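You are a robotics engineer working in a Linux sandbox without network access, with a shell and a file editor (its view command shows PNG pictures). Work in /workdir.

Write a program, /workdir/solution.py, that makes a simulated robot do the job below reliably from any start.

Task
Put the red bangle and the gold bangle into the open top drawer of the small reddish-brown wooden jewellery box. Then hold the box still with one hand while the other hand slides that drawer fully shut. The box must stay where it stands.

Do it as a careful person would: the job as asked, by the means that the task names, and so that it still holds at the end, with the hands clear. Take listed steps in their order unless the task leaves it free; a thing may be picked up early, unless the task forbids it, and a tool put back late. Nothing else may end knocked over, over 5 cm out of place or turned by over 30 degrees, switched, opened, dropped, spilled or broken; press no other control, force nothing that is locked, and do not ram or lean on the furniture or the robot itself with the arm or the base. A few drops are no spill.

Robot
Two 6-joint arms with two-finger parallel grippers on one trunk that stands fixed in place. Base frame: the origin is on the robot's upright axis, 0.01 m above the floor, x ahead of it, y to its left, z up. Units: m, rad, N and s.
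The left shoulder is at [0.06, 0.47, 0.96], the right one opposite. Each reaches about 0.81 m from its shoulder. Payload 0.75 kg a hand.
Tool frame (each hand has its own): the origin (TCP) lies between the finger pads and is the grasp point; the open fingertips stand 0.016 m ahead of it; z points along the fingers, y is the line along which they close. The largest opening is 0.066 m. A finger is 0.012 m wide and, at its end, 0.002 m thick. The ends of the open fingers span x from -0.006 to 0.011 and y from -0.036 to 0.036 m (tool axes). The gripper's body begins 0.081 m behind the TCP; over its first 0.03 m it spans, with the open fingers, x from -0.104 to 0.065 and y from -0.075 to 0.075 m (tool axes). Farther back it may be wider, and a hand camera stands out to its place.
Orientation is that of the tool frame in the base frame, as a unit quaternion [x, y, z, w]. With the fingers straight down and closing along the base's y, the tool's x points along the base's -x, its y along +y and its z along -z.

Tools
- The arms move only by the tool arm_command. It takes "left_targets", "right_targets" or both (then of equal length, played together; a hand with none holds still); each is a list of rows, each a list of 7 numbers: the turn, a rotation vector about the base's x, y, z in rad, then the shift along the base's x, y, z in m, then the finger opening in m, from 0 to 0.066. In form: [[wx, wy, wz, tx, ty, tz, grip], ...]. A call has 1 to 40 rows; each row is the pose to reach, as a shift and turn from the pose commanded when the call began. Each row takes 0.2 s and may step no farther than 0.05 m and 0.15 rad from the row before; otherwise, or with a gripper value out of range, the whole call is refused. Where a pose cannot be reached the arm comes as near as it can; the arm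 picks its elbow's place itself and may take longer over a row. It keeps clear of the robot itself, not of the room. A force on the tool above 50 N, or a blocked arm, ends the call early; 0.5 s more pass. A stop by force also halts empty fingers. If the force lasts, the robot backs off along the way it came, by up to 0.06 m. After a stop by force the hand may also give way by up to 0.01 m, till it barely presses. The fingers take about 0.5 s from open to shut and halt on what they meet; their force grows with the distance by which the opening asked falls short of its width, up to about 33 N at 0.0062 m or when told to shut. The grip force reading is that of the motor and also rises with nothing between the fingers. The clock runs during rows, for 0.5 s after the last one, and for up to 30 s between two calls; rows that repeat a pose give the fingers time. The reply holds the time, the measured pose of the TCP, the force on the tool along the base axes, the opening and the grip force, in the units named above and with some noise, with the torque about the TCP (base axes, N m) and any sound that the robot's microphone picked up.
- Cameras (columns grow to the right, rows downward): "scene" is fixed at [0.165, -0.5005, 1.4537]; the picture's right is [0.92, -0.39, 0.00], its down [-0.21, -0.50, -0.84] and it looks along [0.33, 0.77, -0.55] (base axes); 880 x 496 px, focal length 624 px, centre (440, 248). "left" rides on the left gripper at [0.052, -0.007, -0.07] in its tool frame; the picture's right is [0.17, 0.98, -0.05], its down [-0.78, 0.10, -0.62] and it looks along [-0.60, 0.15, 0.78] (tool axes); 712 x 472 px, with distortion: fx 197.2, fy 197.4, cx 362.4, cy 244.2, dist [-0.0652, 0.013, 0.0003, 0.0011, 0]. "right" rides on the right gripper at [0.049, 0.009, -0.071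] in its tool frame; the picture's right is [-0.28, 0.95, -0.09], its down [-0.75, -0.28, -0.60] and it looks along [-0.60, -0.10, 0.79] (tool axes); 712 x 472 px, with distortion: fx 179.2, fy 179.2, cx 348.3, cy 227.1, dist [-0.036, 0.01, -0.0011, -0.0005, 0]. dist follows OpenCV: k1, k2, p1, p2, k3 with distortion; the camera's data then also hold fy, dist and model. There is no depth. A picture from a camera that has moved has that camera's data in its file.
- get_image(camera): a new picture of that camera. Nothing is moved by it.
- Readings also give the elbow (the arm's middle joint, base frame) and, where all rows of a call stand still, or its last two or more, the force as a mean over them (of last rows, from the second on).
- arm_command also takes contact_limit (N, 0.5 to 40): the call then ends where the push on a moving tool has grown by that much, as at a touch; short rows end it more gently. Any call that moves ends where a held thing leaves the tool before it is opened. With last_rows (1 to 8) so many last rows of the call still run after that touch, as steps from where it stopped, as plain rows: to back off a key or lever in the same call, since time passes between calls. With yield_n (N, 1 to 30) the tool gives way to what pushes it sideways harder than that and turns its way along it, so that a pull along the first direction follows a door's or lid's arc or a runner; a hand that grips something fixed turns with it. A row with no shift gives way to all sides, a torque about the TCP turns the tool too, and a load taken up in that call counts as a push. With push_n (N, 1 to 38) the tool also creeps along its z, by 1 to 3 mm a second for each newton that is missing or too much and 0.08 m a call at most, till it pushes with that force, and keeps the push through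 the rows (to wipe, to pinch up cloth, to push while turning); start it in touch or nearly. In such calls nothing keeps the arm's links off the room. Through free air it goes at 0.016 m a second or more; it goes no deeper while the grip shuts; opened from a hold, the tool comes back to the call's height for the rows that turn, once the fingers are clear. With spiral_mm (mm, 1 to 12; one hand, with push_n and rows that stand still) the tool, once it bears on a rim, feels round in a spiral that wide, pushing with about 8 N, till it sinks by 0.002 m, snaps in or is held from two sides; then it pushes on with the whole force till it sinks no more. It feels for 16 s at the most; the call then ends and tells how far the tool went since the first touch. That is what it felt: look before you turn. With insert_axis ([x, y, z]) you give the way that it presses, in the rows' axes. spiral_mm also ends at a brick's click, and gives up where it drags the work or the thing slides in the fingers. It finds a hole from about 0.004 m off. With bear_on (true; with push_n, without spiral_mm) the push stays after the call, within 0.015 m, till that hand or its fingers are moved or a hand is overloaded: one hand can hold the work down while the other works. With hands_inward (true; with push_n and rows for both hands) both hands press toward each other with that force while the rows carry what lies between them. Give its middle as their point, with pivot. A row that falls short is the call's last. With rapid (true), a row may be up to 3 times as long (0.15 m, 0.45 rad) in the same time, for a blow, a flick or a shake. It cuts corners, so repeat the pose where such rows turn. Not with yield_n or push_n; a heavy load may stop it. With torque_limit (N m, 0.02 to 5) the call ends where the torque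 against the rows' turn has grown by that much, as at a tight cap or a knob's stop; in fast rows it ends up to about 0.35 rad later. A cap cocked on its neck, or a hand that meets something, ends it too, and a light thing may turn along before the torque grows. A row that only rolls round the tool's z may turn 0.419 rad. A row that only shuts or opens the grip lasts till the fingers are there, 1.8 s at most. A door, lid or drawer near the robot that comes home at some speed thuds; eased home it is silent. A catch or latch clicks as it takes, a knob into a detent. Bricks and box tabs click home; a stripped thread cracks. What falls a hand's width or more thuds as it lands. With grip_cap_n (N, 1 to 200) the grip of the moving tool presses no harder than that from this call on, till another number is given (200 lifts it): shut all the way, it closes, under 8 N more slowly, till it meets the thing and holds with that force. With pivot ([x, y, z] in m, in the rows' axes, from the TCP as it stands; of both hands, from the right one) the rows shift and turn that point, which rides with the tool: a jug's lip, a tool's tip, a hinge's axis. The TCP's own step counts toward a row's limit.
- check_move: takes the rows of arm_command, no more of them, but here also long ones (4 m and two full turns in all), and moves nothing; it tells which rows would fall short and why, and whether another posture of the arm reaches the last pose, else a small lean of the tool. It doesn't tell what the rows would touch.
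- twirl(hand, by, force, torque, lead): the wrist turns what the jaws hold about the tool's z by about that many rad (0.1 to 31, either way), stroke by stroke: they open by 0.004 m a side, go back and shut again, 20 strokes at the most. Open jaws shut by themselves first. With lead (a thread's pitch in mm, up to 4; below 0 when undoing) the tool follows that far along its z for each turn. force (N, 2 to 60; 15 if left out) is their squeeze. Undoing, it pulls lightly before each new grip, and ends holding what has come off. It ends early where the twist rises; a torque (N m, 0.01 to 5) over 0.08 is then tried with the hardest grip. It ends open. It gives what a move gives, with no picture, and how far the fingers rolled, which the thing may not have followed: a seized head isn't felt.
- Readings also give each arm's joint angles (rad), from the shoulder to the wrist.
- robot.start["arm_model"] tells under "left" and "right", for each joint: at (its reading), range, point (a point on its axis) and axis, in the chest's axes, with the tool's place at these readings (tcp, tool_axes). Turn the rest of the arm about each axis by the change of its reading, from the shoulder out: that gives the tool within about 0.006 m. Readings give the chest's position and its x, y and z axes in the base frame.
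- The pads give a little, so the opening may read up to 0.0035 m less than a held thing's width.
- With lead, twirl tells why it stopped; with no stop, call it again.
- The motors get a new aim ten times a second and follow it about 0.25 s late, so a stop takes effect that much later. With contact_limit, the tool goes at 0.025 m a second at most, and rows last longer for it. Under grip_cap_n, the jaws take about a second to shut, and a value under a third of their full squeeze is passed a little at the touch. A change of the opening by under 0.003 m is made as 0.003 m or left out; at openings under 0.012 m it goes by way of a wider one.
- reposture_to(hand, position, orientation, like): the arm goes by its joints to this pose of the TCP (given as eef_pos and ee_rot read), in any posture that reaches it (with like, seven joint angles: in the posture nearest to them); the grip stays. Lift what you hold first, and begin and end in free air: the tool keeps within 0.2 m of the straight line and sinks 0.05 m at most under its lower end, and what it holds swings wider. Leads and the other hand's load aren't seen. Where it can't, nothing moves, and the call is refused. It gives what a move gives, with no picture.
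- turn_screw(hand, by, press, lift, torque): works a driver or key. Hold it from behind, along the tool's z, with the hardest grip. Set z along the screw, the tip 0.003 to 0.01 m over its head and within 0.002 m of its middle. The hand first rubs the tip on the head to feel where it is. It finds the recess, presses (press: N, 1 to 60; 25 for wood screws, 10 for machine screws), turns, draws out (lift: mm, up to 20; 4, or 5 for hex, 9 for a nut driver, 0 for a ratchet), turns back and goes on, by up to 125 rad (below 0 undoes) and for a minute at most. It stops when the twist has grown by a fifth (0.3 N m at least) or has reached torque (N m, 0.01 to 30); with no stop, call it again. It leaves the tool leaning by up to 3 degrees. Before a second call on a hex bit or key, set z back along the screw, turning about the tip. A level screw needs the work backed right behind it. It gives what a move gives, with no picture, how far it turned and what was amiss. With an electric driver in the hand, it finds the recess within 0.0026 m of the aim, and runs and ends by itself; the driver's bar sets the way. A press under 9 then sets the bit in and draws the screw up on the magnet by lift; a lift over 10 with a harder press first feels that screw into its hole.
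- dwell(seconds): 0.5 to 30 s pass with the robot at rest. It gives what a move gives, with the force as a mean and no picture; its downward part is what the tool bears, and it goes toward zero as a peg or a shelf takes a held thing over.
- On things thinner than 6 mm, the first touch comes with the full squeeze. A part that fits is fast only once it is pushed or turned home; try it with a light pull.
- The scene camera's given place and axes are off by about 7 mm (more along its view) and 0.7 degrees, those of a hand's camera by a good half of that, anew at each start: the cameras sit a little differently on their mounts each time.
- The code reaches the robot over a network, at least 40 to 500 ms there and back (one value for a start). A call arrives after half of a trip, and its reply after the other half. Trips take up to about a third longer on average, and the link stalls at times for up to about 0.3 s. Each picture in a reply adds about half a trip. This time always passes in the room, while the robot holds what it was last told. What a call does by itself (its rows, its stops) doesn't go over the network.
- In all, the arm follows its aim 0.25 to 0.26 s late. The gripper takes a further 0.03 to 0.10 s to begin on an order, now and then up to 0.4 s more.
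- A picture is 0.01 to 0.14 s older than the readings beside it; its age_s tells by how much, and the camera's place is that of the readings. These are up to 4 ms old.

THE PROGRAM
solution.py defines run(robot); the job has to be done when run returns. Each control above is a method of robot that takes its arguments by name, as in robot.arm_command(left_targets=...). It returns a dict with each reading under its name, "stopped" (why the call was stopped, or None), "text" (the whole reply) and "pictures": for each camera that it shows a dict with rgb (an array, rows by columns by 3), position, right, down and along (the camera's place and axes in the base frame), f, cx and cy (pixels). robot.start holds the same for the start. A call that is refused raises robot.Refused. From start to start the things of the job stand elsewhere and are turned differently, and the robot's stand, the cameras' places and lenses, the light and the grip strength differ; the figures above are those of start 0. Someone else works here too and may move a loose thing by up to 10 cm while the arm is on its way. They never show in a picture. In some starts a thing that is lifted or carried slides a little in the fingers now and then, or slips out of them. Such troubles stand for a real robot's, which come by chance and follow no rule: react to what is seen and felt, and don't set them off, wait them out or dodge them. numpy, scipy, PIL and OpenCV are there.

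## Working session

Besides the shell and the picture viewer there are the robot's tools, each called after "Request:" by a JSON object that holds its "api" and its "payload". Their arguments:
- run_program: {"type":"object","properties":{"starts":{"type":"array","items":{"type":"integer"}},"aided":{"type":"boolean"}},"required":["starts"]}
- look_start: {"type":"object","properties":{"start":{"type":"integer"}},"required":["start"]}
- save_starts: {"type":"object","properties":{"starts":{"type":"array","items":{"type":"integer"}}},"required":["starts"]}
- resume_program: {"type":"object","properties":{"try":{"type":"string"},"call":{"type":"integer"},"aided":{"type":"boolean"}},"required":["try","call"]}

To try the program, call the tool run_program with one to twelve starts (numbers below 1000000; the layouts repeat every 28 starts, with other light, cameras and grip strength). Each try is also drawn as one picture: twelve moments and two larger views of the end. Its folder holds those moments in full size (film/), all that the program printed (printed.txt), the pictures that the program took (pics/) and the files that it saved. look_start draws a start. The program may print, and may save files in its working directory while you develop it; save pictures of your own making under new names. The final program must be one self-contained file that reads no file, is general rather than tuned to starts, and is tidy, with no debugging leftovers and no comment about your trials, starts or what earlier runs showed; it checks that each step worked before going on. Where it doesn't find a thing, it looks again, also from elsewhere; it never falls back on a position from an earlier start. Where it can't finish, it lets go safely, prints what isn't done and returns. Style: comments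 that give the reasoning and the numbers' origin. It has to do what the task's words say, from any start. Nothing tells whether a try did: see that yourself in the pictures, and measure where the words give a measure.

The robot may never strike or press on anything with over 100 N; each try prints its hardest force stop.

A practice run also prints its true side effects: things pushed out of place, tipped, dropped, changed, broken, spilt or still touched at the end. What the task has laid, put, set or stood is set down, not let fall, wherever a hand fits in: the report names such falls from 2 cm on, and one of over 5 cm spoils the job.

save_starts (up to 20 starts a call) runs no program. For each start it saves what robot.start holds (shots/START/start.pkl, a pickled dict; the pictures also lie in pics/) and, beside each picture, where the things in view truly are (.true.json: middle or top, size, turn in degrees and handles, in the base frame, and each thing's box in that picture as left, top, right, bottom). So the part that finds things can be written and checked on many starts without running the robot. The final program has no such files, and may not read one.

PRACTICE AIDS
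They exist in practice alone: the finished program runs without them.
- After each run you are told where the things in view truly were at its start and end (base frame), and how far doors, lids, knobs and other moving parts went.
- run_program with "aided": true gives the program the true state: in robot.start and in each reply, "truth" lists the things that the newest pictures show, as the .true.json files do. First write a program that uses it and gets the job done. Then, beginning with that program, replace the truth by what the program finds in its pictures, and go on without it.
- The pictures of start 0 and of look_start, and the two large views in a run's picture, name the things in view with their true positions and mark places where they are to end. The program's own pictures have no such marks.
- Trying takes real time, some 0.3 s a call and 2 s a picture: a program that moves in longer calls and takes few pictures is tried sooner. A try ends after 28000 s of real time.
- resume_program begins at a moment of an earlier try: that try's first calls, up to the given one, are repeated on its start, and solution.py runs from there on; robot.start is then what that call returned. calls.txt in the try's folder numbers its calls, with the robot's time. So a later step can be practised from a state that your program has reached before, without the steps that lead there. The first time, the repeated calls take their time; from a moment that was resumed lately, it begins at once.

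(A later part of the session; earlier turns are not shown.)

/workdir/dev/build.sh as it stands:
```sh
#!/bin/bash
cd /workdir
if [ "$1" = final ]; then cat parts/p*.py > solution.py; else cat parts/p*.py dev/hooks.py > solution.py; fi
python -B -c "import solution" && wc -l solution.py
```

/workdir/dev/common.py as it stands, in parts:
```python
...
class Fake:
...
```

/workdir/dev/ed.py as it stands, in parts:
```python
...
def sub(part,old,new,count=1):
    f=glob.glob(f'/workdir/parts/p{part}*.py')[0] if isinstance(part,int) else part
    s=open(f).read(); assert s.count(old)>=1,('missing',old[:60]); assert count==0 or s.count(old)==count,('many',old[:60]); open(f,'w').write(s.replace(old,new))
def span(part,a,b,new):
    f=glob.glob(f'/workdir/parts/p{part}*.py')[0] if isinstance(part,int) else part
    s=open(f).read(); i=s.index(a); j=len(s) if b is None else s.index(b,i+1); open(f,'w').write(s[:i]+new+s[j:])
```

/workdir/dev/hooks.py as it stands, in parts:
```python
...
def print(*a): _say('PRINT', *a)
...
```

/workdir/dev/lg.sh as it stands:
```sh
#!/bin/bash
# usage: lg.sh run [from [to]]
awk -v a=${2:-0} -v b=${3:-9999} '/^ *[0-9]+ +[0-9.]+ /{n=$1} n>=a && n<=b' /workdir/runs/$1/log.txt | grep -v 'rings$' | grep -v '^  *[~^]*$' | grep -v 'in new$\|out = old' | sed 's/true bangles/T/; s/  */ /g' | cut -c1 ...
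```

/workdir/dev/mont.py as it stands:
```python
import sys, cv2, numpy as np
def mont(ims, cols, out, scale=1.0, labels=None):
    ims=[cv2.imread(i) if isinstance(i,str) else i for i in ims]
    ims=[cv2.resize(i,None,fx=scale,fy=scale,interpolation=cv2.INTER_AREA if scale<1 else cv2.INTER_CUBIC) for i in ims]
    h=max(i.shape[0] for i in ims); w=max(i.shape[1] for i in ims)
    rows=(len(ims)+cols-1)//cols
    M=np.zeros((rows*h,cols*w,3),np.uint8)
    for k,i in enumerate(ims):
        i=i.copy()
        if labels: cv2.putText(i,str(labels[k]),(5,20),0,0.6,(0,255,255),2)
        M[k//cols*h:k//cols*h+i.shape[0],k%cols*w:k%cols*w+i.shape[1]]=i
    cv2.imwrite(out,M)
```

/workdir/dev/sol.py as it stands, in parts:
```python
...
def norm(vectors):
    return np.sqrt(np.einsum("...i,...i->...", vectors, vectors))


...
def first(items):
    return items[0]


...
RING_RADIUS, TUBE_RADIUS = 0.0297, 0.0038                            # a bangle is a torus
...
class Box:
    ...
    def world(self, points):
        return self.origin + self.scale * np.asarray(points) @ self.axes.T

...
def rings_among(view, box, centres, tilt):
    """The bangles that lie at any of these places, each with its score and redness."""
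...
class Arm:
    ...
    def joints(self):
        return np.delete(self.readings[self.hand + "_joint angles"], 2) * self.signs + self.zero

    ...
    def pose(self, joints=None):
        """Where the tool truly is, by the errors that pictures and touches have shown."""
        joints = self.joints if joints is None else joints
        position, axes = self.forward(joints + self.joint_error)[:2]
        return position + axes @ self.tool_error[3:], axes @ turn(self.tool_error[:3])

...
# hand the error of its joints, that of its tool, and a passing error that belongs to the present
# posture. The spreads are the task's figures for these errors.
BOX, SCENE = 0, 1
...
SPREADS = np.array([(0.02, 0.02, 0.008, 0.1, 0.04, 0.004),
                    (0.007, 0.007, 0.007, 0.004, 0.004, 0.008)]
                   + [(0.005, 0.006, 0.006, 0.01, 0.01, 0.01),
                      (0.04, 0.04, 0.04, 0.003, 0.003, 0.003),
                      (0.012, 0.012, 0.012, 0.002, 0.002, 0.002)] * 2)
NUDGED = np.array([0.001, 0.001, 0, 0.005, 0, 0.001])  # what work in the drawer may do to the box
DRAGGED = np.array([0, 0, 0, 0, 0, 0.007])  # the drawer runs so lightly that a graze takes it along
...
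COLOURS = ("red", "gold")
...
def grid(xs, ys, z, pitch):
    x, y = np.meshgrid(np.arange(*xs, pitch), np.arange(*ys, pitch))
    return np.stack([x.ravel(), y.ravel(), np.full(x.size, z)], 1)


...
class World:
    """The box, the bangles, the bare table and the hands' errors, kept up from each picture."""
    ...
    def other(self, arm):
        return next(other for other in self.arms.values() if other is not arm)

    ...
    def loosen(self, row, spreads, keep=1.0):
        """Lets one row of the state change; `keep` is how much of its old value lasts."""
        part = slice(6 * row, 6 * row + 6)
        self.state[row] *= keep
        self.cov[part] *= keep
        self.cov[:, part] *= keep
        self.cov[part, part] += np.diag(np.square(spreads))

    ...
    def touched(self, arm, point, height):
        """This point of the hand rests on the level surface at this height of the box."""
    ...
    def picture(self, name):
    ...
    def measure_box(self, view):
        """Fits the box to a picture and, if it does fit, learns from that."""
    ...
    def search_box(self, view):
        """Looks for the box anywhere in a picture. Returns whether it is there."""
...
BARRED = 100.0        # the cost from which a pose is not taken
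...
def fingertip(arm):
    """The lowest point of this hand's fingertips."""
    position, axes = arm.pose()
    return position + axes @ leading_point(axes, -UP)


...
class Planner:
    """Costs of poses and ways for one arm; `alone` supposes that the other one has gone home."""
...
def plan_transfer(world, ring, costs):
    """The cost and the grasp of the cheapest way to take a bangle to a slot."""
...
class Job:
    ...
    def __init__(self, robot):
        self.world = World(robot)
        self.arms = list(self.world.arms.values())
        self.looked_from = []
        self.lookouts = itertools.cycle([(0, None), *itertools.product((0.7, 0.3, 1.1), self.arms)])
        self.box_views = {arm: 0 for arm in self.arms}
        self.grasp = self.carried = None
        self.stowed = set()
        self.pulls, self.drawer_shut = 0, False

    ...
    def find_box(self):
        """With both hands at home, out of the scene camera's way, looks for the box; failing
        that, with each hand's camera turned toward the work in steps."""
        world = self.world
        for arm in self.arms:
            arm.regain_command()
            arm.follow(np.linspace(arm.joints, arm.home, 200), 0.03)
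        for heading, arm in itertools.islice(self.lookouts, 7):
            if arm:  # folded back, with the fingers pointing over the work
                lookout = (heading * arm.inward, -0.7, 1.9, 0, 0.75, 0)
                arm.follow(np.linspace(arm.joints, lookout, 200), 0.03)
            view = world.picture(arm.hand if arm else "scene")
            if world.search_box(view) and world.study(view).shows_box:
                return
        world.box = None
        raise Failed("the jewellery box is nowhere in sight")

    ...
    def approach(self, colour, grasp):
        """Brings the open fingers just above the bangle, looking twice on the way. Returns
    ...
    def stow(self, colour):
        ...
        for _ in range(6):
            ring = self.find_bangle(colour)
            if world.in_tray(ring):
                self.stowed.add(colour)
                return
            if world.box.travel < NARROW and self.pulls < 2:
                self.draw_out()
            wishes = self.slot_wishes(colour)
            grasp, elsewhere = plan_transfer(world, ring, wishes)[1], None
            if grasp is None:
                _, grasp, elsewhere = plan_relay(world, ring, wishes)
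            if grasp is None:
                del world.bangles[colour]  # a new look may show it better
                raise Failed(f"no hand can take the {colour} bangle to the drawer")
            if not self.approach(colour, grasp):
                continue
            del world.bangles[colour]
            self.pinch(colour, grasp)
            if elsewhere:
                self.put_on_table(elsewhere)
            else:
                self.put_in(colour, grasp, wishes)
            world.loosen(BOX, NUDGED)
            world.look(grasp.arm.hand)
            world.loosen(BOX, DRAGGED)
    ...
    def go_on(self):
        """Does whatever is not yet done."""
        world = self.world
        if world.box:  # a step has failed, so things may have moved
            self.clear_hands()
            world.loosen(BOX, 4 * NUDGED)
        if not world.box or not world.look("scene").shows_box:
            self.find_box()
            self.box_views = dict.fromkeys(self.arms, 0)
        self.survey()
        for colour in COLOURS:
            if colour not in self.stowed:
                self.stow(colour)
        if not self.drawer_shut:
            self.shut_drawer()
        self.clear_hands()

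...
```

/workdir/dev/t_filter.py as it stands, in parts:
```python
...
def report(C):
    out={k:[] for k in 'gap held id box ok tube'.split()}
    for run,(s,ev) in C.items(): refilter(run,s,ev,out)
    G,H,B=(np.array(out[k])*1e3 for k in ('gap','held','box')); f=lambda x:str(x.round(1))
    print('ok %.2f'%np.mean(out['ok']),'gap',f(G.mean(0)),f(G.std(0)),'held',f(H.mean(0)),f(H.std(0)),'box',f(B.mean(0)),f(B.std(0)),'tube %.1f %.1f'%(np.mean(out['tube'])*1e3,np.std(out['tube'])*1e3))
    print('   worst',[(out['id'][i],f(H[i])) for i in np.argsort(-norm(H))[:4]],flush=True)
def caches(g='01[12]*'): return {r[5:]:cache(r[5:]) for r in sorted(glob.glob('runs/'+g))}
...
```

```bash
cd /workdir && cat parts/p7_plan.py; ls runs | tail -30; cat dev/t_app.py
```

```text
# ---------------------------------------------------------------- choosing poses

BARRED = 100.0        # the cost from which a pose is not taken
PINCH_OPEN = 0.036    # one finger inside the bangle and one outside, each 14 mm from the tube
NEARLY_SHUT = 0.017   # just clear of the tube, and of the drawer's walls
GRASP_TILTS = (-44, -37, -28, -16, 0, 16, 27, 37, 45)  # degrees; beyond, the hand meets the table
# Where a bangle may be brought in the drawer: x, 6 mm from either side or in the middle, and
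# the height above the floor. The raised slots are for lying on the other bangle, and for a hand
# at full stretch, whose flat fingers meet the drawer's rim just before the bangle touches down.
SLOTS = combinations((-0.039, 0, 0.039), (0, 2 * TUBE_RADIUS, 0.012)).T
SPINS = about("z", np.radians(np.arange(0, 360, 10)))
HOVER = 0.05
ENTRY = 0.046         # above the drawer's floor: 15 mm over its rim, and no long fall from there
SKIM = 0.02           # fingertips this high pass over a bangle
STANDOFF = 0.012      # moves through free air end this far before a touch
LINK_RADIUS = 0.033
LEVER = np.array([0.65, 0.65, 0.4, 0.2, 0.2, 0.1])  # about so many metres per radian of a joint


def pointing(heading, tilt, twist=0.0):
    """Tool axes with the fingers tilted from straight down toward a heading, and twisted."""
    return about("z", heading) @ about("y", np.pi - tilt) @ about("z", twist)


def leading_point(axes, way):
    """The point of the fingertips that touches first along `way`, in the tool's frame."""
    slant = np.clip((axes[..., 0] @ way) / 0.3, -1, 1)
    return TIP + np.multiply.outer(slant, (TIP_HALF, 0, 0))


def touching_at(point, axes, way):
    """The tool's position when its fingertips, moving along `way`, touch at this point."""
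    return point - turned(axes, leading_point(axes, way))


def fingertip(arm):
    """The lowest point of this hand's fingertips."""
    position, axes = arm.pose()
    return position + axes @ leading_point(axes, -UP)


@dataclass
class Grasp:
    """A pinch of a bangle: the tool's pose, the bangle in the tool's frame, and the shift from
    there to where the hand comes from."""
    cost: float
    arm: Arm
    position: np.ndarray
    axes: np.ndarray
    held: Ring
    way_out: np.ndarray


class Planner:
    """Costs of poses and ways for one arm; `alone` supposes that the other one has gone home."""

    def __init__(self, world, arm, alone=False):
        self.arm, self.box = arm, world.box
        self.tall, self.low = world.unknown_ground()
        other = world.other(arm)
        joints = other.home if alone else other.joints
        self.other = self.body(other, joints[None], other.opening)[0][0]

    @staticmethod
    def body(arm, joints, opening):
        """Points of the hand and the links at these joints, their radii, and how far each is
        from the fingertips."""
        hand = np.vstack(arm.outline(opening))
        elbow, wrist = arm.forward(joints)[2:]
        links = np.r_[np.linspace(elbow, wrist, 8), np.linspace(elbow, arm.shoulder, 8)[1:5]]
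        points = np.concatenate([placed(*arm.pose(joints), hand), links.swapaxes(0, 1)], 1)
        from_tips = block_distance(hand, TIP - (0, opening / 2, 0), TIP + (0, opening / 2, 0))
        return (points, np.r_[np.zeros(len(hand)), np.full(len(links), LINK_RADIUS)],
                np.r_[from_tips, np.ones(len(links))])

    def strain(self, joints):
        """The cost of each pose by its nearness to the joints' stops, and to poses at which the
        arm has been held up. A straight elbow counts double: there, friction reads as a force
        large enough to stop the arm."""
        room = np.minimum(joints - self.arm.stops[0], self.arm.stops[1] - joints) - RESERVE
        nearness = ramp(room, np.array([0.2, 0.15, 0.45, 0.3, 0.2, 0.15]), 0)
        cost = nearness ** 2 @ (1, 1, 2, 1, 1, 5) + BARRED * (room.min(-1) < 0)
        return cost + sum(5 * ramp(norm((joints - pose) * LEVER), 0.1, 0.03)
                          for pose in self.arm.held_up_at)

    def crowding(self, joints, opening, held=None, touching=False, margin=0.0, box=None):
        """The cost of each pose by its nearness to the box, the table, the robot's stand and the
        other arm, and by its reaching over unknown ground."""
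        arm, box = self.arm, box or self.box
        points, radius, from_tips = self.body(arm, joints, opening)
        # The hand's direction is less sure than its fingertips' place, so the room that a point
        # wants grows with its distance from them.
        flank = np.clip(0.2 * (from_tips - 0.015), 0, 0.028) + margin
        wanted = flank if touching else np.minimum(0.006 + 0.15 * from_tips, 0.028) + margin
        if held:
            ring = placed(*arm.pose(joints), held.points(box.scale))
            points = np.concatenate([points, ring], 1)
            radius, flank, wanted = (np.pad(each, (0, ring.shape[1]), constant_values=value)
                                     for each, value in ((radius, TUBE_RADIUS * box.scale),
                                                         (flank, margin), (wanted, 0.005 + margin)))
        height = points[..., 2] - box.table - radius
        shares = np.array([
            ((box.distance(points) - radius)[:, wanted > 0.003] / wanted[wanted > 0.003]).min(1),
            (height[:, flank > 0.003] / flank[flank > 0.003]).min(1),
            block_distance(points, *STAND).min(1) / 0.04,
            self.gap(points[:, ::-3], self.other) / 0.04]).clip(-1, 2)
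        cells = cells_of(points)
        unknown = self.tall[cells] + self.low[cells] * (height < HEIGHT * box.scale)
        cost = (8 * np.maximum(1 - shares, 0) ** 2 + 0.5 * ramp(shares, 2, 1)).sum(0)
        return cost + 40 * unknown.max(1) + BARRED * (shares.min(0) < 0.2)

    def cost(self, joints, opening, **how):
        cost = self.strain(joints)
        reached = cost < BARRED
        if reached.any():
            cost[reached] += self.crowding(joints[reached], opening, **how)
        return cost

    @staticmethod
    def gap(bodies, other):
        """Each body's distance from another one, less a link's radius; 0.1 m at most."""
        gaps = np.full(bodies.shape[:2], 0.1 + LINK_RADIUS)
        near = block_distance(bodies, other.min(0), other.max(0)) < gaps
        gaps[near] = np.minimum(KDTree(other).query(bodies[near])[0], gaps[near])
        return gaps.min(1) - LINK_RADIUS

    def path_cost(self, positions, axes, opening, least=0.0, **how):
        """The highest cost along straight moves through these positions, `least` at least.
        The first position only says where the moves begin."""
        cost = least + np.zeros(len(axes))
        for start, end in zip(positions, positions[1:]):
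            free = cost < BARRED
            if free.any():
                before, joints = (self.arm.solve(each[free], axes[free]) for each in (start, end))
                whirl = np.abs(joints - before).max(1)  # a nearly straight wrist swings round
                cost[free] = np.maximum(cost[free], self.cost(joints, opening, **how)
                                        + 3 * ramp(whirl, 0.4, 0.9) + BARRED * (whirl > 0.9))
        return cost

    def vias(self, ends, held, count=150):
        """Free poses for a way between two ends: above it, level with the higher end, drawn
        back, and round either end."""
        arm, random = self.arm, np.random.default_rng(0)

        def between(one, two):
            return one + random.uniform(-0.2, 1.2, (count, 1)).clip(0, 1) * (two - one)

        def leaning(position, axes):  # fingers that lean outward reach farther
            sideways = about("z", arm.heading_to(position))[..., 1]
            lean = random.uniform(-0.5, 0.1, (count, 1))
            return arm.solve(position, turn(sideways * lean) @ axes)

        places, axes = arm.pose(ends)
        above = leaning(between(*places) + random.uniform(0, 0.2, (count, 1)) * UP,
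                        arm.pose(between(*ends))[1])
        level = between(*places) + random.normal(0, 0.03, (count, 3))
        level[:, 2] = places[:, 2].max() + 0.003
        level = arm.solve(level, arm.pose(between(ends.mean(0), ends[1]))[1])
        drawn_back = np.c_[between(*ends)[:, :3], between(*ends)[:, 3:]]
        raised, folded = random.uniform(0, 0.7, (2, count))
        drawn_back[:, [1, 2, 4]] += np.c_[-raised - folded / 2, folded,
                                          (raised - folded / 2) * random.random(count)]
        around = [leaning(place + random.normal((0, 0, 0.04), 0.05, (count, 3)), each)
                  for place, each in zip(places, axes)]
        chosen = []
        for poses in [above, level, drawn_back] + around:
            poses = poses[self.strain(poses) < BARRED]
            if len(poses):
                cost, barred = self.passing_cost(poses, ends, held)
                order = np.argsort(cost // 6, kind="stable")[:18]
                chosen += list(poses[order[~barred[order]]])
        return chosen

    def passing_cost(self, poses, ends, held):
        """The cost of each pose on a way between two ends, and whether it is barred."""
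        cost = self.crowding(poses, self.arm.grip, held, margin=0.015)
        # An end may be close to things, and the arm has to get there or away all the same.
        barred = (cost >= BARRED) & (norm((poses[:, None] - ends) * LEVER).min(1) > 0.03)
        cost = (1 + cost % BARRED) ** 3 / 4 + self.strain(poses) % BARRED
        if held:  # should it slip, it is to fall little, land flat and stay on the dresser
            position, axes = self.arm.pose(poses)
            centre = position + axes @ held.centre
            beeline = np.linspace(*placed(*self.arm.pose(ends), held.centre[None])[:, 0], 30)
            stray = norm((centre[:, None] - beeline)[..., :2]).min(1)
            cost += (20 * ramp(stray, 0.015, 0.2) + 10 * (1 - (axes @ held.axes)[:, 2, 2])
                     + 10 * ramp(centre[:, 2] - beeline[:, 2].max(), 0.004, 0.05))
        return cost, barred

    def route(self, goal, held=None):
        """Closely spaced joint poses along the cheapest way from here to the goal, through any
        of the vias. A leg is judged by its ends until a cheapest way uses it."""
        ends = np.array([self.arm.joints, goal])
        nodes = np.array([*ends, self.arm.home, *self.vias(ends, held)])
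        length = norm((nodes[:, None] - nodes) * LEVER) + 1e-6
        guess = np.r_[0, 0, self.passing_cost(nodes[2:], ends, held)[0].clip(0, 20)]
        cost, barred, checked = (guess[:, None] + guess) / 2, np.zeros(length.shape), set()
        while True:
            weight = 0.05 + length * (1 + cost / 2) + 1e6 * barred
            before = csgraph.dijkstra(weight, indices=0, return_predecessors=True)[1]
            legs = [(before[1], 1)]
            while legs[0][0] != 0:
                legs.insert(0, (before[legs[0][0]], legs[0][0]))
            if checked.issuperset(legs):
                break
            for one, two in set(legs) - checked:
                poses = np.linspace(nodes[one], nodes[two], 3 + int(length[one, two] / 0.012))
                costs, bars = self.passing_cost(poses, ends, held)
                for leg in ((one, two), (two, one)):
                    cost[leg], barred[leg] = costs[1:-1].mean(), bars.any()
                    checked.add(leg)
        if any(barred[leg] for leg in legs):
            raise Failed(f"the {self.arm.hand} arm has no free way")
        return np.vstack([np.linspace(nodes[one], nodes[two], 2 + int(length[one, two] / 0.002))
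                          for one, two in legs])

    def viewpoint(self, targets, used, count=3000):
        """Joints from which the hand's camera sees the most of these points and of the box,
        away from the last few of the places `used` before."""
        arm, box, random = self.arm, self.box, np.random.default_rng(len(used))
        targets = random.permutation(targets)[:60]
        edges = box.edges()[::12]
        position = random.choice(targets, count) + random.uniform(-0.2, 0.2, (count, 3))
        position += random.uniform(0, 0.4, (count, 1)) * (arm.shoulder - position)
        position[:, 2] = box.world(HEIGHT * UP)[2] + random.uniform(0.02, 0.18, count)
        axes = pointing(arm.heading_to(position) + random.normal(0, 0.4, count),
                        random.uniform(-0.3, 0.9, count), random.normal(0, 0.9, count))
        joints = arm.solve(position, axes)
        eyes = position + axes @ arm.eye
        points = np.vstack([targets, edges])
        local = (points - eyes[:, None]) @ axes @ arm.eye_axes
        # The fingers fill the picture below its middle, far things come out small, and what is
        # planned at the picture's border may fall outside it.
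        pixels, inside = arm.camera.lens(local)
        border = np.minimum(pixels, arm.camera.size - pixels).min(-1)
        worth = inside * (local[..., 1] < 0) * ramp(norm(local), 0.7, 0.2) * ramp(border, 0, 50)
        worth *= np.concatenate([np.full(len(each), 10 / len(each)) for each in (targets, edges)])
        score = -0.3 * norm(joints - arm.joints) - self.strain(joints)
        for eye in used[-3:]:
            score -= 3 * ramp(norm(eyes - eye), 0.12, 0.02)
        best = np.argsort(-worth.sum(1) - score)[:300]
        score = score[best] - self.crowding(joints[best], arm.grip, margin=0.04)
        score += [worth[i] @ ~box.hides(eyes[i], points) for i in best]
        if score.max() < -BARRED / 2:
            raise Failed(f"the {arm.hand} hand has no place to look from")
        return joints[best[score.argmax()]]

    def grasps(self, ring):
        """The best pinch of a bangle's tube for each way of holding it. The fingers close along
        a spoke and tilt along the tube, so both reach the table. Only as a last way under the open
        drawer may they lean a little across it, which makes the grip shallow."""
        scale, found = self.box.scale, []
        cramped = self.box.distance(ring.centre[None] + KNOB_Z * scale * UP)[0] < 0.045
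        on_top = self.box.level_under(ring.centre) > 0
        for lean, tilt, side in itertools.product((0, -0.2, 0.2) if cramped else [0],
                                                  np.radians(GRASP_TILTS), (-1, 1)):
            axes = SPINS @ about("x", lean) @ pointing(0.0, tilt)
            pinch = ring.centre + side * RING_RADIUS * scale * SPINS[..., 1]
            position = touching_at(pinch - TUBE_RADIUS * scale * UP, axes, -UP)
            cost = self.path_cost([position, position + SKIM * UP, position], axes, PINCH_OPEN,
                                  touching=on_top)
            # The hand comes from above. Under the open drawer it has to come low and from
            # behind, though that takes the bangle toward the dresser's edge.
            ways = np.array([np.tile(HOVER * UP, (len(axes), 1)),
                             1.3 * SKIM * UP - 0.07 * unit(axes[..., 2] * (1, 1, 0))])
            costs = np.array([self.path_cost([position, position + way], axes, PINCH_OPEN, cost,
                                             margin=0.008) for way in ways[:1 + bool(tilt)]])
            costs[1:] += 2.5
            cost = costs.min(0) + 1.5 * tilt ** 2 + 40 * abs(lean)
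            # The hand cannot twist through its stop, so keep the best on either side of it.
            twist = self.arm.solve(position, axes)[:, 5]
            for i in {np.argmin(cost + BARRED * (sign * twist < 0)) for sign in (-1, 1)}:
                held = Ring((ring.centre - position[i]) @ axes[i], axes[i].T)
                found.append(Grasp(cost[i], self.arm, position[i], axes[i], held,
                                   ways[costs[:, i].argmin(), i]))
        return sorted(found, key=lambda grasp: grasp.cost)

    def set_down(self, held, slot, start):
        """The best way, from the joints `start`, to lay the held bangle at a slot: cost,
        positions from above the drawer down to the slot, and the tool's axes.

        The bangle sinks through the middle of the opening and moves back under the box's top, so
        that it lands behind the finger rings. It may be tipped a little, for more reach or
        because it has turned in the fingers.
        """
        arm, box = self.arm, self.box
        heading = about("z", arm.heading_to(box.world((slot[0], -HALF_D, 0))))
        axes = np.concatenate([SPINS @ arm.pose(start)[1]] + [
            heading @ about("y", -tip) @ SPINS @ held.axes.T for tip in np.radians((0, 7, 14))])
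        behind, axes = np.repeat((0.005, -0.002), len(axes)), np.concatenate([axes, axes])
        tip = norm((axes @ held.axes)[:, :2, 2])
        middle = (TRAY_Y[0] - box.travel - HALF_D) / 2
        back = TRINKETS_Y - box.travel + RING_RADIUS + TUBE_RADIUS + behind
        floor = TRAY_Z[0] + slot[1] + TUBE_RADIUS + RING_RADIUS * tip
        passage = (TRAY_Z[0] + slot[1] + HEIGHT - BOARD) / 2
        entry = floor - slot[1] + ENTRY / box.scale
        way = [(middle - 0.004, entry), (middle + 0.003, passage + 0.005),
               ((middle + back) / 2, passage + 0.002), (back, passage), (back, floor)]
        positions = [box.world(np.stack(np.broadcast_arrays(slot[0], y, z), -1))
                     - axes @ held.centre for y, z in way]
        cost = self.path_cost(positions[-2:], axes, NEARLY_SHUT, touching=True)
        cost = self.path_cost(positions[::-1], axes, NEARLY_SHUT, cost, held=held)
        # A twist that would pass the wrist's stop has to go the long way round.
        move = arm.solve(positions[0], axes) - start
        cost += 25 * tip ** 2 + 1.5 * (behind < 0) + norm(move) / 2 + 8 * ramp(abs(move[:, 5]), 3, 5)
        i = cost.argmin()
        return cost[i], [position[i] for position in positions], axes[i]

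    def best_set_down(self, held, costs, start, below=BARRED):
        """The same for the best slot, where each has a cost of its own."""
        best = below, None, None
        for wish, slot in sorted(zip(costs, SLOTS), key=first):
            if wish < best[0]:
                cost, path, axes = self.set_down(held, slot, start)
                best = min(best, (wish + cost, path, axes), key=first)
        return best

    def set_on_table(self, grasp, spot):
        """The same pinch, with the bangle lying at another spot of the table."""
        axes = SPINS @ grasp.axes
        position = spot - axes @ grasp.held.centre
        cost = self.path_cost([position, position + HOVER * UP, position], axes, PINCH_OPEN)
        i = cost.argmin()
        return Grasp(cost[i], self.arm, position[i], axes[i], grasp.held, HOVER * UP)

    def presses(self, points, way, stages, tilts):
        """Poses in which the shut fingertips press along `way` at one of the box's points, the
        cheapest first: costs, points, axes and bodies. `stages` lists the tool's shifts during
        the press, each with the box as it is then."""
        point, aside, tilt, twist = combinations(
            range(len(points)), np.radians((-50, -25, 0, 25, 50)), np.radians(tilts),
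            np.radians((-135, -90, -45, 0, 45, 90, 135)))
        points = np.array(points)[point.astype(int)]
        axes = pointing(self.arm.heading_to(self.box.world(points)) + aside, tilt, twist)
        position = touching_at(self.box.world(points), axes, way)
        cost = np.max([self.cost(self.arm.solve(position + shift, axes), 0, touching=True, box=box)
                       for shift, box in stages], 0)
        # Best is a press roughly along the fingers, near the box's middle, with the wrist not wrung.
        cost += (3 * ramp(axes[..., 2] @ way, 0.8, 0) + 10 * np.abs(points[:, 0])
                 + 0.3 * norm(self.arm.solve(position, axes)[:, [3, 5]]))
        best = np.argsort(cost)[:min(120, np.sum(cost < BARRED))]
        if len(best) == 0:
            return []
        bodies = np.concatenate([self.body(self.arm, self.arm.solve(position[best] + shift, axes[best]),
                                           0)[0][:, ::-3] for shift, _ in stages], 1)
        return list(zip(cost[best], points[best], axes[best], bodies))

    def holds(self):
        """Presses on the box's top; a hand at the end of its reach takes a front corner."""
        points = combinations((-0.08, -0.055, -0.025, 0, 0.025, 0.055, 0.08), (-0.055, -0.035),
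                              [HEIGHT]).T
        corners = combinations((-0.09, -0.085, 0.085, 0.09), (-0.065, -0.06), [HEIGHT]).T
        stages = [(0 * UP, self.box), (0.03 * UP, self.box)]
        return (self.presses(points, -UP, stages, (0, 15, 30, 42, 52, 60))
                or self.presses(np.vstack([points, corners]), -UP, stages, range(62, 82, 2)))

    def pushes(self):
        """Presses on the drawer's front beside its knob, from open to shut."""
        box, way = self.box, self.box.axes[:, 1]
        points = combinations((-0.065, -0.05, -0.033, 0.033, 0.05, 0.065),
                              [FRONT_Y[0] - box.travel], [KNOB_Z])
        stages = [(box.shift_to(0), box.slid_to(0)), (-0.03 * way, box)]
        return self.presses(points.T, way, stages, (35, 50, 65, 80))

    def pulls(self, bangles):
        """Presses on the drawer's floor, behind the finger rings and beside the bangles."""
        box = self.box
        points = [point for point in combinations(np.linspace(-0.045, 0.045, 7),
                                                  [TRINKETS_Y + 0.012 - box.travel], TRAY_Z[:1]).T
                  if all(norm(box.local(ring.centre) - point) > 0.05 for ring in bangles)]
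        stages = [(0 * UP, box), (0.03 * UP, box),
                  (box.shift_to(FULL_TRAVEL), box.slid_to(FULL_TRAVEL))]
        return self.presses(points, -UP, stages, (15, 25, 35, 45)) if points else []


def slot_costs(taken=np.inf):
    """What speaks against each slot, with the other bangle lying at this x."""
    overlaps = np.abs(SLOTS[:, 0] - taken) < 2 * (RING_RADIUS + TUBE_RADIUS)
    return 400 * SLOTS[:, 1] + overlaps * (2 + BARRED * (SLOTS[:, 1] == 0))


def plan_transfer(world, ring, costs):
    """The cost and the grasp of the cheapest way to take a bangle to a slot."""
    best = BARRED, None
    planners = {arm: Planner(world, arm, alone=True) for arm in world.arms.values()}
    grasps = [grasp for planner in planners.values() for grasp in planner.grasps(ring)]
    for grasp in sorted(grasps, key=lambda grasp: grasp.cost):
        start = grasp.arm.solve(grasp.position, grasp.axes)
        cost, path, _ = planners[grasp.arm].best_set_down(grasp.held, costs, start,
                                                          below=best[0] - grasp.cost)
        if path:
            best = grasp.cost + cost, grasp
    return best


def plan_relay(world, ring, costs):
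    """For a bangle that no hand can both take and lay in: a pinch where it lies, and the same
    pinch at a spot of the table from which a hand can."""
    best = BARRED, None, None
    planners = [Planner(world, arm, alone=True) for arm in world.arms.values()]
    grasps = [(planner, grasp) for planner in planners for grasp in planner.grasps(ring)[:8]]
    for count, spot in enumerate(np.random.default_rng(0).permutation(world.spare_places(ring))):
        if count >= 12 and best[0] < BARRED:
            break
        moves = [(grasp, planner.set_on_table(grasp, spot)) for planner, grasp in grasps]
        here, there = min(moves, key=lambda move: move[0].cost + move[1].cost)
        if here.cost + there.cost < best[0]:
            cost = here.cost + there.cost + plan_transfer(world, Ring(spot), costs)[0]
            best = min(best, (cost, here, there), key=first)
    return best


def plan_pull(world):
    """The arm, the point of the box and the tool's axes for drawing the drawer out."""
    pulls = [(cost, arm, point, axes) for arm in world.arms.values() for cost, point, axes, _
             in Planner(world, arm, alone=True).pulls(world.bangles.values())]
    if not pulls:
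        raise Failed("no hand can draw the drawer out")
    return min(pulls, key=first)[1:]


def plan_closing(world):
    """The cheapest pair of a hold and a push whose hands keep apart, with either hand in either
    part. Returns arm, point of the box and tool axes for the hold and for the push."""
    best, least = None, BARRED
    for holder in world.arms.values():
        pusher = world.other(holder)
        pushes = Planner(world, pusher, alone=True).pushes()
        holds = Planner(world, holder, alone=True).holds() if pushes else []
        for cost, point, axes, body in holds:
            if cost + pushes[0][0] >= least:
                break
            gap = Planner.gap(np.array([push[3] for push in pushes]), body)
            # A push in line with the hold cannot turn the box about it.
            total = (cost + np.array([push[0] + 20 * abs(push[1][0] - point[0]) for push in pushes])
                     + 8 * ramp(gap, 0.04, 0) ** 2 + BARRED * (gap < 0))
            if total.min() < least:
                least = total.min()
                best = (holder, point, axes), (pusher, *pushes[total.argmin()][1:3])
    if best is None:
        raise Failed("the two hands cannot reach the box together")
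    return best


016_start35
016_start47
016_start54
017_start36
017_start37
017_start38
017_start40
017_start43
017_start44
017_start45
017_start48
017_start51
017_start52
017_start53
017_start55
018_start44
019_start61
019_start63
019_start67
019_start72
019_start73
019_start74
020_start56
020_start58
020_start60
020_start62
020_start64
020_start66
020_start68
020_start75
import glob,os,re,sys,numpy as np
E=[]
for d in sorted(glob.glob('/workdir/runs/'+sys.argv[1])):
    if not os.path.exists(d+'/log.txt'): continue
    T=open(d+'/log.txt').read().splitlines(); seen=set()
    for i,l in enumerate(T):
        if ' plan ' in l:
            v=[j for j in range(i,len(T)) if ' view ' in T[j]]
            if not v or 'rings' not in T[v[0]+1] or tuple(l.split()[3:5]) in seen: continue
            seen.add(tuple(l.split()[3:5]))
            tr=[np.array(x.split(),float) for x in re.findall(r'\[([^\]]*)\]t',T[v[0]])]
            rs=[(np.array(a.split(),float),float(b)) for a,b in re.findall(r'\[([^\]]*)\] ([\d.]+)/',T[v[0]+1])]
            if not tr or not rs: continue
            r=max(rs,key=lambda x:x[1])[0]; e=min((r-t for t in tr),key=np.linalg.norm)
            E.append((round(np.linalg.norm(e[:2])),os.path.basename(d),l.split()[4][0]))
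e=np.array([x[0] for x in E]); print(len(e),np.percentile(e,[50,75,90,95])); print(sorted(E)[-12:])
```

```bash
cd /workdir && cat dev/t_filter.py; cat dev/ed.py; ls -t dev | head -8; cat dev/t_err.py | head -70
```

```text
from common import *
def cache(run):
    d,L=load(run); files=sorted(glob.glob(f'{d}/pics/*.png'),key=lambda x:int(os.path.basename(x).split('_')[0])); i=2; ev=[]; rd=dict(L[0][3])
    txt=open(d+'/log.txt').read().split('\n'); touch={int(l.split()[0]) for l in txt if 'touched gap' in l}; shut=[int(l.split()[0]) for l in txt if '  push ' in l]+[170]
    for n,kind,k,r in L[1:]:
        if n>shut[0]: break
        if 'time' in r: rd={**rd,**r}
        if kind=='get_image': i+=1; p=dict(r['pictures'][k['camera']]); p['rgb']=cv2.imread(files[i])[...,::-1]; ev.append(dict(n=n,name=k['camera'],p=p,rd=rd,touch=n-1 in touch))
        if kind=='view': ev[-1].update(tb=r['tb'],T=r['bangles'],box=r['state'][0])
        if kind=='held': p,R=r['pose']; ev[-1]['held']=Ring((r['centre']-p)@R,R.T@r['axes'])
    return L[0][3],[e for e in ev if 'tb' in e]
def refilter(run,start,ev,out,zs=(.001,.004)):
    w=World(Fake(start)); prev=None
    for e in ev:
        w.arms['left'].readings.update(e['rd']); w.robot.get_image=lambda camera:{'pictures':{camera:e['p']}}; a=w.arms.get(e['name']); TB=Box(e['tb'])
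        if e['touch'] and prev.name==e['name']:
            gap=fingertip(a)[2]-w.box.table; row=[gap]; p,R=a.pose(); c=p+R@e['held'].centre; c[2]=w.box.table+TUBE_RADIUS*w.box.scale
            cand=max(rings_among(prev,w.box,c+grid((-.025,.025),(-.025,.025),0,.003),.01),key=lambda r:r[1])[0]
            for z in zs:
                r=refine_ring(prev,w.box,cand,cand.centre,(.003,.003,z),.01)[0]; row.append(fingertip(a)[2]-r.centre[2]+TUBE_RADIUS*w.box.scale)
            out['gap'].append(row); w.touched(a,fingertip(a),0)
        v=w.picture(e['name'])
        if w.box is None:
            if not w.search_box(v): continue
        w.measure_box(v); prev=v; out['ok'].append(v.shows_box)
        if 'held' in e and not e['touch'] and e['T']:
            p,R=a.pose(); r=refine_ring(v,w.box,Ring(p+R@e['held'].centre,R@e['held'].axes),fingertip(a),.003,.1)[0]
            t=min((np.array(t['centre']) for t in e['T']),key=lambda t:norm(t-r.centre))
            out['held'].append(w.box.local(r.centre)-TB.local(t)); out['id'].append(f"{run}:{e['n']}"); out['box'].append(w.state[0]-e['tb']); w.loosen(BOX,NUDGED)
            out['tube'].append(norm((r.centre-p-R@TIP)@r.axes[:,:2])-RING_RADIUS*w.box.scale)
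def report(C):
    out={k:[] for k in 'gap held id box ok tube'.split()}
    for run,(s,ev) in C.items(): refilter(run,s,ev,out)
    G,H,B=(np.array(out[k])*1e3 for k in ('gap','held','box')); f=lambda x:str(x.round(1))
    print('ok %.2f'%np.mean(out['ok']),'gap',f(G.mean(0)),f(G.std(0)),'held',f(H.mean(0)),f(H.std(0)),'box',f(B.mean(0)),f(B.std(0)),'tube %.1f %.1f'%(np.mean(out['tube'])*1e3,np.std(out['tube'])*1e3))
    print('   worst',[(out['id'][i],f(H[i])) for i in np.argsort(-norm(H))[:4]],flush=True)
def caches(g='01[12]*'): return {r[5:]:cache(r[5:]) for r in sorted(glob.glob('runs/'+g))}
if __name__=='__main__': report(caches())
import glob
def sub(part,old,new,count=1):
    f=glob.glob(f'/workdir/parts/p{part}*.py')[0] if isinstance(part,int) else part
    s=open(f).read(); assert s.count(old)>=1,('missing',old[:60]); assert count==0 or s.count(old)==count,('many',old[:60]); open(f,'w').write(s.replace(old,new))
def span(part,a,b,new):
    f=glob.glob(f'/workdir/parts/p{part}*.py')[0] if isinstance(part,int) else part
    s=open(f).read(); i=s.index(a); j=len(s) if b is None else s.index(b,i+1); open(f,'w').write(s[:i]+new+s[j:])
t_cam3.py
sol.py
t_cam2.py
t_cam.py
t_app.py
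m1.png
force_drop.py
t_disp.py
from common import *
o=[]
for s in range(40):
    d=pickle.load(open(f'shots/{s}/start.pkl','rb')); tb=truebox(truth(s))
    for h in HANDS:
        P,R=rpose(d,h); v=View(h,d['pictures'][h],P,R); v.mask_out([P+o@R.T for o in hand_outline(.066)[:5]])
        st,inf,sh,n=fit_box(v,np.r_[tb,np.zeros(6)],np.diag(np.r_[[1e-4]*6,[.06]*3,[.005]*3]**2))
        if n>70: o.append('%d%s %.2f %d %s'%(s,h[0],sh,n,np.degrees(st[6:9]).round(1)))
print(' | '.join(o))
```

```bash
cd /workdir && cat dev/common.py | head -40; cat > dev/t_spread.py <<'E'
from t_filter import *
import sys, common
mod=sys.modules[World.__module__]
SETS={'old':None,
 'fit':[(.016,.004,.005,.042,.018,.03),(.01,.01,.03,.0025,.002,.003),(.005,.005,.005,.002,.0025,.0015)],
 'mid':[(.016,.005,.006,.042,.018,.03),(.02,.02,.03,.003,.003,.003),(.008,.008,.008,.002,.002,.002)]}
def rings_err(C):
    E=[]
    for run,(start,ev) in C.items():
        w=World(Fake(start))
        for e in ev:
            w.arms['left'].readings.update(e['rd']); w.robot.get_image=lambda camera:{'pictures':{camera:e['p']}}; a=w.arms.get(e['name'])
            if e['touch']: w.touched(a,fingertip(a),0)
            v=w.picture(e['name'])
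            if w.box is None and not w.search_box(v): continue
            w.measure_box(v)
            if 'held' in e and not e['touch']: w.loosen(BOX,NUDGED)
            if a is None or 'held' in e or not e['T']: continue
            for t in e['T']:
                c=np.array(t['centre'])
                if abs(c[2]-w.box.table)<.02 and norm(c-a.pose()[0])<.12:
                    rs=rings_among(v,w.box,np.r_[c[:2],w.box.table+TUBE_RADIUS*w.box.scale]+grid((-.04,.04),(-.04,.04),0,.003),.01)
                    if rs: E.append((norm((max(rs,key=lambda r:r[1])[0].centre-c)[:2])*1e3,f"{run}:{e['n']}"))
    x=np.array([e[0] for e in E]); print('rings',len(x),np.percentile(x,[50,75,90,95]).round(1),[(round(a),b) for a,b in sorted(E)[-6:]],flush=True)
C={**caches('01[67]*'),**caches('020_start64')}
for name in sys.argv[1:]:
    if SETS[name]: mod.SPREADS[2:]=SETS[name]*2
    print(name); rings_err(C); report(C)
E
export OMP_NUM_THREADS=1; cd /workdir; (PYTHONPATH=dev timeout 560 python dev/t_spread.py old > /tmp/a.txt 2>&1 & PYTHONPATH=dev timeout 560 python dev/t_spread.py fit > /tmp/b.txt 2>&1; wait); cat /tmp/a.txt /tmp/b.txt
```

```text
import sys,glob,pickle,json,time,os
sys.path.insert(0,'/workdir/dev')
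src=''.join(open(f).read() for f in sorted(glob.glob('/workdir/parts/p*.py')))
open('/workdir/dev/sol.py','w').write(src)
import sol
from sol import *
from mont import mont
from tab import truth
np.set_printoptions(linewidth=200,suppress=True,precision=3)
def truebox(things):
    if isinstance(things,dict): things=[things['jewelry chest'],things['jewelry chest top drawer']]
    b=[t for t in things if t['name']=='jewelry chest'][0]; d=[t for t in things if t['name']=='jewelry chest top drawer'][0]
    k=sum(b['size'])/(.197+.146+.191); h=np.array(d['handles'][0])-b['centre']
    return np.array([*b['centre'][:2],b['foot_top_z'][0],(np.radians(b['yaw'])+np.arctan2(h[0],-h[1]))/2,k,d['now']/k])
def rpose(r,h): return np.array(r[h+'_eef_pos']),Rotation.from_quat(r[h+'_ee_rot']).as_matrix()
def overlay(view,rgb,box,err,z=1,crop=None):
    im=cv2.resize(np.ascontiguousarray(rgb[...,::-1]),None,fx=z,fy=z,interpolation=cv2.INTER_CUBIC)
    cs,_=cv2.findContours(cv2.resize(view.robot_mask,None,fx=z,fy=z),cv2.RETR_LIST,cv2.CHAIN_APPROX_NONE); cv2.drawContours(im,cs,-1,(255,128,0),1)
    idx,px,n,zoom,sides=visible_edges(view,box,err)
    for p,a,b in zip(px,*sides):
        cv2.circle(im,tuple((((p+.5)*z-.5)*8).round().astype(int).tolist()),10,(0,255,0) if a!=b else (0,255,255),-1,cv2.LINE_AA,3)
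    if crop:
        c=((view.project(box.world([0,-.04,.11]),err)[0])*z).astype(int); im=cv2.getRectSubPix(im,(crop,crop),(float(c[0]),float(c[1])))
    return im
def handviews(path):
    log=pickle.load(open(path,'rb')); last=log[0][1]; tb=truebox(last['truth'])
    for t,r in log:
        if 'time' in r: last=r
        for h,p in r.get('pictures',{}).items():
            if h!='scene':
                P,R=rpose(last,h); v=View(h,p,P,R)
                v.mask_out([P+o@R.T for o in hand_outline(last[h+'_opening'],(.05,0,-.07))[:5]]); v.robot_mask=cv2.dilate(v.robot_mask,np.ones((15,15),np.uint8))
                v.rgb=p['rgb']; v.reading=last
                yield v,tb
class Fake:
    def __init__(s,d): s.start=d
def load(run):
    run=glob.glob('/workdir/runs/'+run)[0]; L=pickle.load(open(run+'/log.pkl','rb'))
    for k,p in L[0][3]['pictures'].items(): p['rgb']=cv2.imread(f'{run}/pics/000_{k}.png')[...,::-1]
    return run,L
Traceback (most recent call last):
  File "/workdir/dev/t_spread.py", line 1, in <module>
    from t_filter import *
  File "/workdir/dev/t_filter.py", line 1, in <module>
    from common import *
  File "/workdir/dev/common.py", line 5, in <module>
    import sol
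  File "/workdir/dev/sol.py", line 18, in <module>
    import cv2
ModuleNotFoundError: No module named 'cv2'
Traceback (most recent call last):
  File "/workdir/dev/t_spread.py", line 1, in <module>
    from t_filter import *
  File "/workdir/dev/t_filter.py", line 1, in <module>
    from common import *
  File "/workdir/dev/common.py", line 5, in <module>
    import sol
  File "/workdir/dev/sol.py", line 18, in <module>
    import cv2
ModuleNotFoundError: No module named 'cv2'
```

```bash
export OMP_NUM_THREADS=1; cd /workdir; echo $PYTHONPATH; (timeout 560 python dev/t_spread.py old > /tmp/a.txt 2>&1 & sleep 3; timeout 560 python dev/t_spread.py fit > /tmp/b.txt 2>&1; wait); cat /tmp/a.txt /tmp/b.txt
```

```text
old
rings 125 [ 4.   6.9 25.4 25.7] [(26, '020_start64:47'), (26, '020_start64:114'), (26, '020_start64:123'), (26, '020_start64:148'), (26, '020_start64:64'), (26, '020_start64:39')]
ok 0.61 gap [0.1 1.2 1.3] [3.  1.9 1.7] held [ 0.9 -1.7  0.5] [2.  2.7 1.9] box [  1.1   0.   -1.3  -1.6 -10.5   0.9] [2.5 2.9 2.  5.9 5.  5.3] tube 0.7 1.3
   worst [('017_start44:118', '[  1.8 -14.9  -3.4]'), ('017_start51:37', '[-4.2  4.8 -3.1]'), ('016_start54:35', '[ 2.9 -3.2  4.9]'), ('017_start43:71', '[ 1.7 -5.5  1.7]')]
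fit
rings 125 [ 3.8  6.6  9.1 10. ] [(10, '020_start64:148'), (10, '020_start64:64'), (10, '020_start64:156'), (10, '020_start64:123'), (10, '020_start64:97'), (14, '017_start37:49')]
ok 0.63 gap [-0.1  1.1  1.4] [2.  1.5 1.4] held [ 0.9 -2.   0.4] [1.5 2.6 1.5] box [  0.8  -0.5  -0.6  -1.9 -10.3   1. ] [3.1 3.5 1.3 6.2 4.9 5.4] tube 0.6 1.4
   worst [('017_start44:118', '[  0.2 -17.6  -2.4]'), ('017_start43:71', '[ 0.7 -5.2  0.9]'), ('017_start44:71', '[ 3.2 -3.5  2.1]'), ('017_start55:72', '[ 3.2 -3.9 -0.2]')]
```

```bash
export OMP_NUM_THREADS=1; cd /workdir; sed -i "s/^ 'mid'/ 'tight':[(.016,.003,.004,.042,.016,.03),(.007,.007,.03,.002,.002,.003),(.004,.003,.004,.0015,.0024,.001)],\n 'mid'/" dev/t_spread.py; (timeout 560 python dev/t_spread.py mid > /tmp/a.txt 2>&1 & sleep 3; timeout 560 python dev/t_spread.py tight > /tmp/b.txt 2>&1; wait); cat /tmp/a.txt /tmp/b.txt
```

```text
mid
rings 125 [ 5.1  6.4 11.9 12.2] [(12, '020_start64:89'), (12, '020_start64:114'), (12, '020_start64:64'), (12, '020_start64:123'), (12, '020_start64:156'), (13, '017_start37:49')]
ok 0.63 gap [0.  1.  1.4] [2.2 1.6 1.5] held [ 0.9 -1.9  0.3] [1.6 2.6 1.5] box [  0.9  -0.3  -1.   -2.2 -10.1   0.9] [3.  3.4 1.6 5.5 4.7 5.4] tube 0.6 1.4
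   worst [('017_start44:118', '[  0.3 -17.7  -1.4]'), ('017_start44:71', '[ 3.1 -3.6  2.3]'), ('017_start44:73', '[ 3.9 -3.2  1. ]'), ('017_start51:37', '[ 4.7  0.4 -1.9]')]
tight
rings 125 [4.  6.9 8.2 8.4] [(8, '020_start64:123'), (8, '017_start51:54'), (8, '017_start37:61'), (9, '020_start64:156'), (9, '017_start37:59'), (14, '017_start37:49')]
ok 0.63 gap [-0.   1.2  1.5] [2.  1.4 1.4] held [ 0.8 -1.9  0.4] [1.6 2.1 1.4] box [  1.   -0.7  -0.2  -1.7 -10.2   0.8] [2.9 3.6 1.2 6.2 4.8 5. ] tube 0.7 1.4
   worst [('017_start44:118', '[ -0.1 -13.   -1. ]'), ('017_start55:72', '[ 3.2 -3.9 -0.2]'), ('017_start45:37', '[ 2.2 -4.   2. ]'), ('017_start43:71', '[ 0.6 -4.7  0.9]')]
```

```bash
cd /workdir; W=150 dev/lg.sh 020_start64 | grep ' plan ' | head -5; cat > /tmp/e.py <<'E'
import sys; sys.path.insert(0,'/workdir/dev')
from ed import *
span(6,"# posture. The spreads are","NUDGED =",'''# posture. The scene camera's spreads are the task's figures. A hand's 2 to 6 degrees are shared
# out as pictures of the box show them: mostly steady offsets of the heading and the wrist's joints.
BOX, SCENE = 0, 1
JOINTS, TOOL, PASSING = range(3)
HAND_ROW = {"left": 2, "right": 5}
SPREADS = np.array([(0.02, 0.02, 0.008, 0.1, 0.04, 0.004),
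                    (0.007, 0.007, 0.007, 0.004, 0.004, 0.008)]
                   + [(0.016, 0.003, 0.004, 0.042, 0.017, 0.03),
                      (0.008, 0.008, 0.03, 0.002, 0.002, 0.003),
                      (0.004, 0.004, 0.004, 0.0015, 0.0025, 0.0012)] * 2)
''')
span(7,"def plan_transfer(world","    for grasp in sorted(grasps",'''def plan_transfer(world, ring, costs, close_by=None):
    """The cost and the grasp of the cheapest way to take a bangle to a slot. An arm that is
    `close_by` is favoured, lest two that see it a little differently leave it to each other."""
    best = BARRED, None
    planners = {arm: Planner(world, arm, alone=True) for arm in world.arms.values()}
    grasps = [grasp for planner in planners.values() for grasp in planner.grasps(ring)]
    for grasp in grasps:
        grasp.cost += 6 * (close_by not in (None, grasp.arm))
''')
sub(8,'''        world = self.world
        for _ in range(6):
            ring''','''        world, close_by = self.world, None
        self.attempts[colour] += 1
        for _ in range(6):
            ring''')
sub(8,"plan_transfer(world, ring, wishes)[1], None","plan_transfer(world, ring, wishes, close_by)[1], None")
sub(8,'''            if not self.approach(colour, grasp):
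                continue
''','''            close_by = None if self.approach(colour, grasp) else grasp.arm
            if close_by:
                continue
''')
sub(8,"        self.stowed = set()\n","        self.stowed, self.attempts = set(), dict.fromkeys(COLOURS, 0)\n")
sub(8,'''        for colour in COLOURS:
            if colour not in self.stowed:
''','''        # A bangle that has failed three times lets the other one go first.
        for colour in sorted(COLOURS, key=lambda each: self.attempts[each] // 3):
            if colour not in self.stowed:
''')
E
python /tmp/e.py && dev/build.sh
```

```text
 14 29.8 plan red right cost 0.9 up [-0.60 0.00 -0.80] out [0 0 50]
 37 64.2 plan red left cost 2.9 up [0.60 0.00 -0.80] out [0 0 50]
 39 74.5 plan red right cost 1.7 up [0.60 0.00 -0.80] out [0 0 50]
 43 91.4 plan red left cost 2.5 up [0.60 0.00 -0.80] out [0 0 50]
 47 107.7 plan red right cost 1.6 up [0.60 0.00 -0.80] out [0 0 50]
2048 solution.py
```

```bash
cd /workdir; grep -n "close_by\|attempts" solution.py; grep -n -A5 "^SPREADS" solution.py; dev/build.sh
```

```text
1524:def plan_transfer(world, ring, costs, close_by=None):
1526:    `close_by` is favoured, lest two that see it a little differently leave it to each other."""
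1531:        grasp.cost += 6 * (close_by not in (None, grasp.arm))
1609:        self.stowed, self.attempts = set(), dict.fromkeys(COLOURS, 0)
1799:        world, close_by = self.world, None
1800:        self.attempts[colour] += 1
1809:            grasp, elsewhere = plan_transfer(world, ring, wishes, close_by)[1], None
1815:            close_by = None if self.approach(colour, grasp) else grasp.arm
1816:            if close_by:
1926:        for colour in sorted(COLOURS, key=lambda each: self.attempts[each] // 3):
878:SPREADS = np.array([(0.02, 0.02, 0.008, 0.1, 0.04, 0.004),
879-                    (0.007, 0.007, 0.007, 0.004, 0.004, 0.008)]
880-                   + [(0.016, 0.003, 0.004, 0.042, 0.017, 0.03),
881-                      (0.008, 0.008, 0.03, 0.002, 0.002, 0.003),
882-                      (0.004, 0.004, 0.004, 0.0015, 0.0025, 0.0012)] * 2)
883-NUDGED = np.array([0.001, 0.001, 0, 0.005, 0, 0.001])  # what work in the drawer may do to the box
2048 solution.py
```

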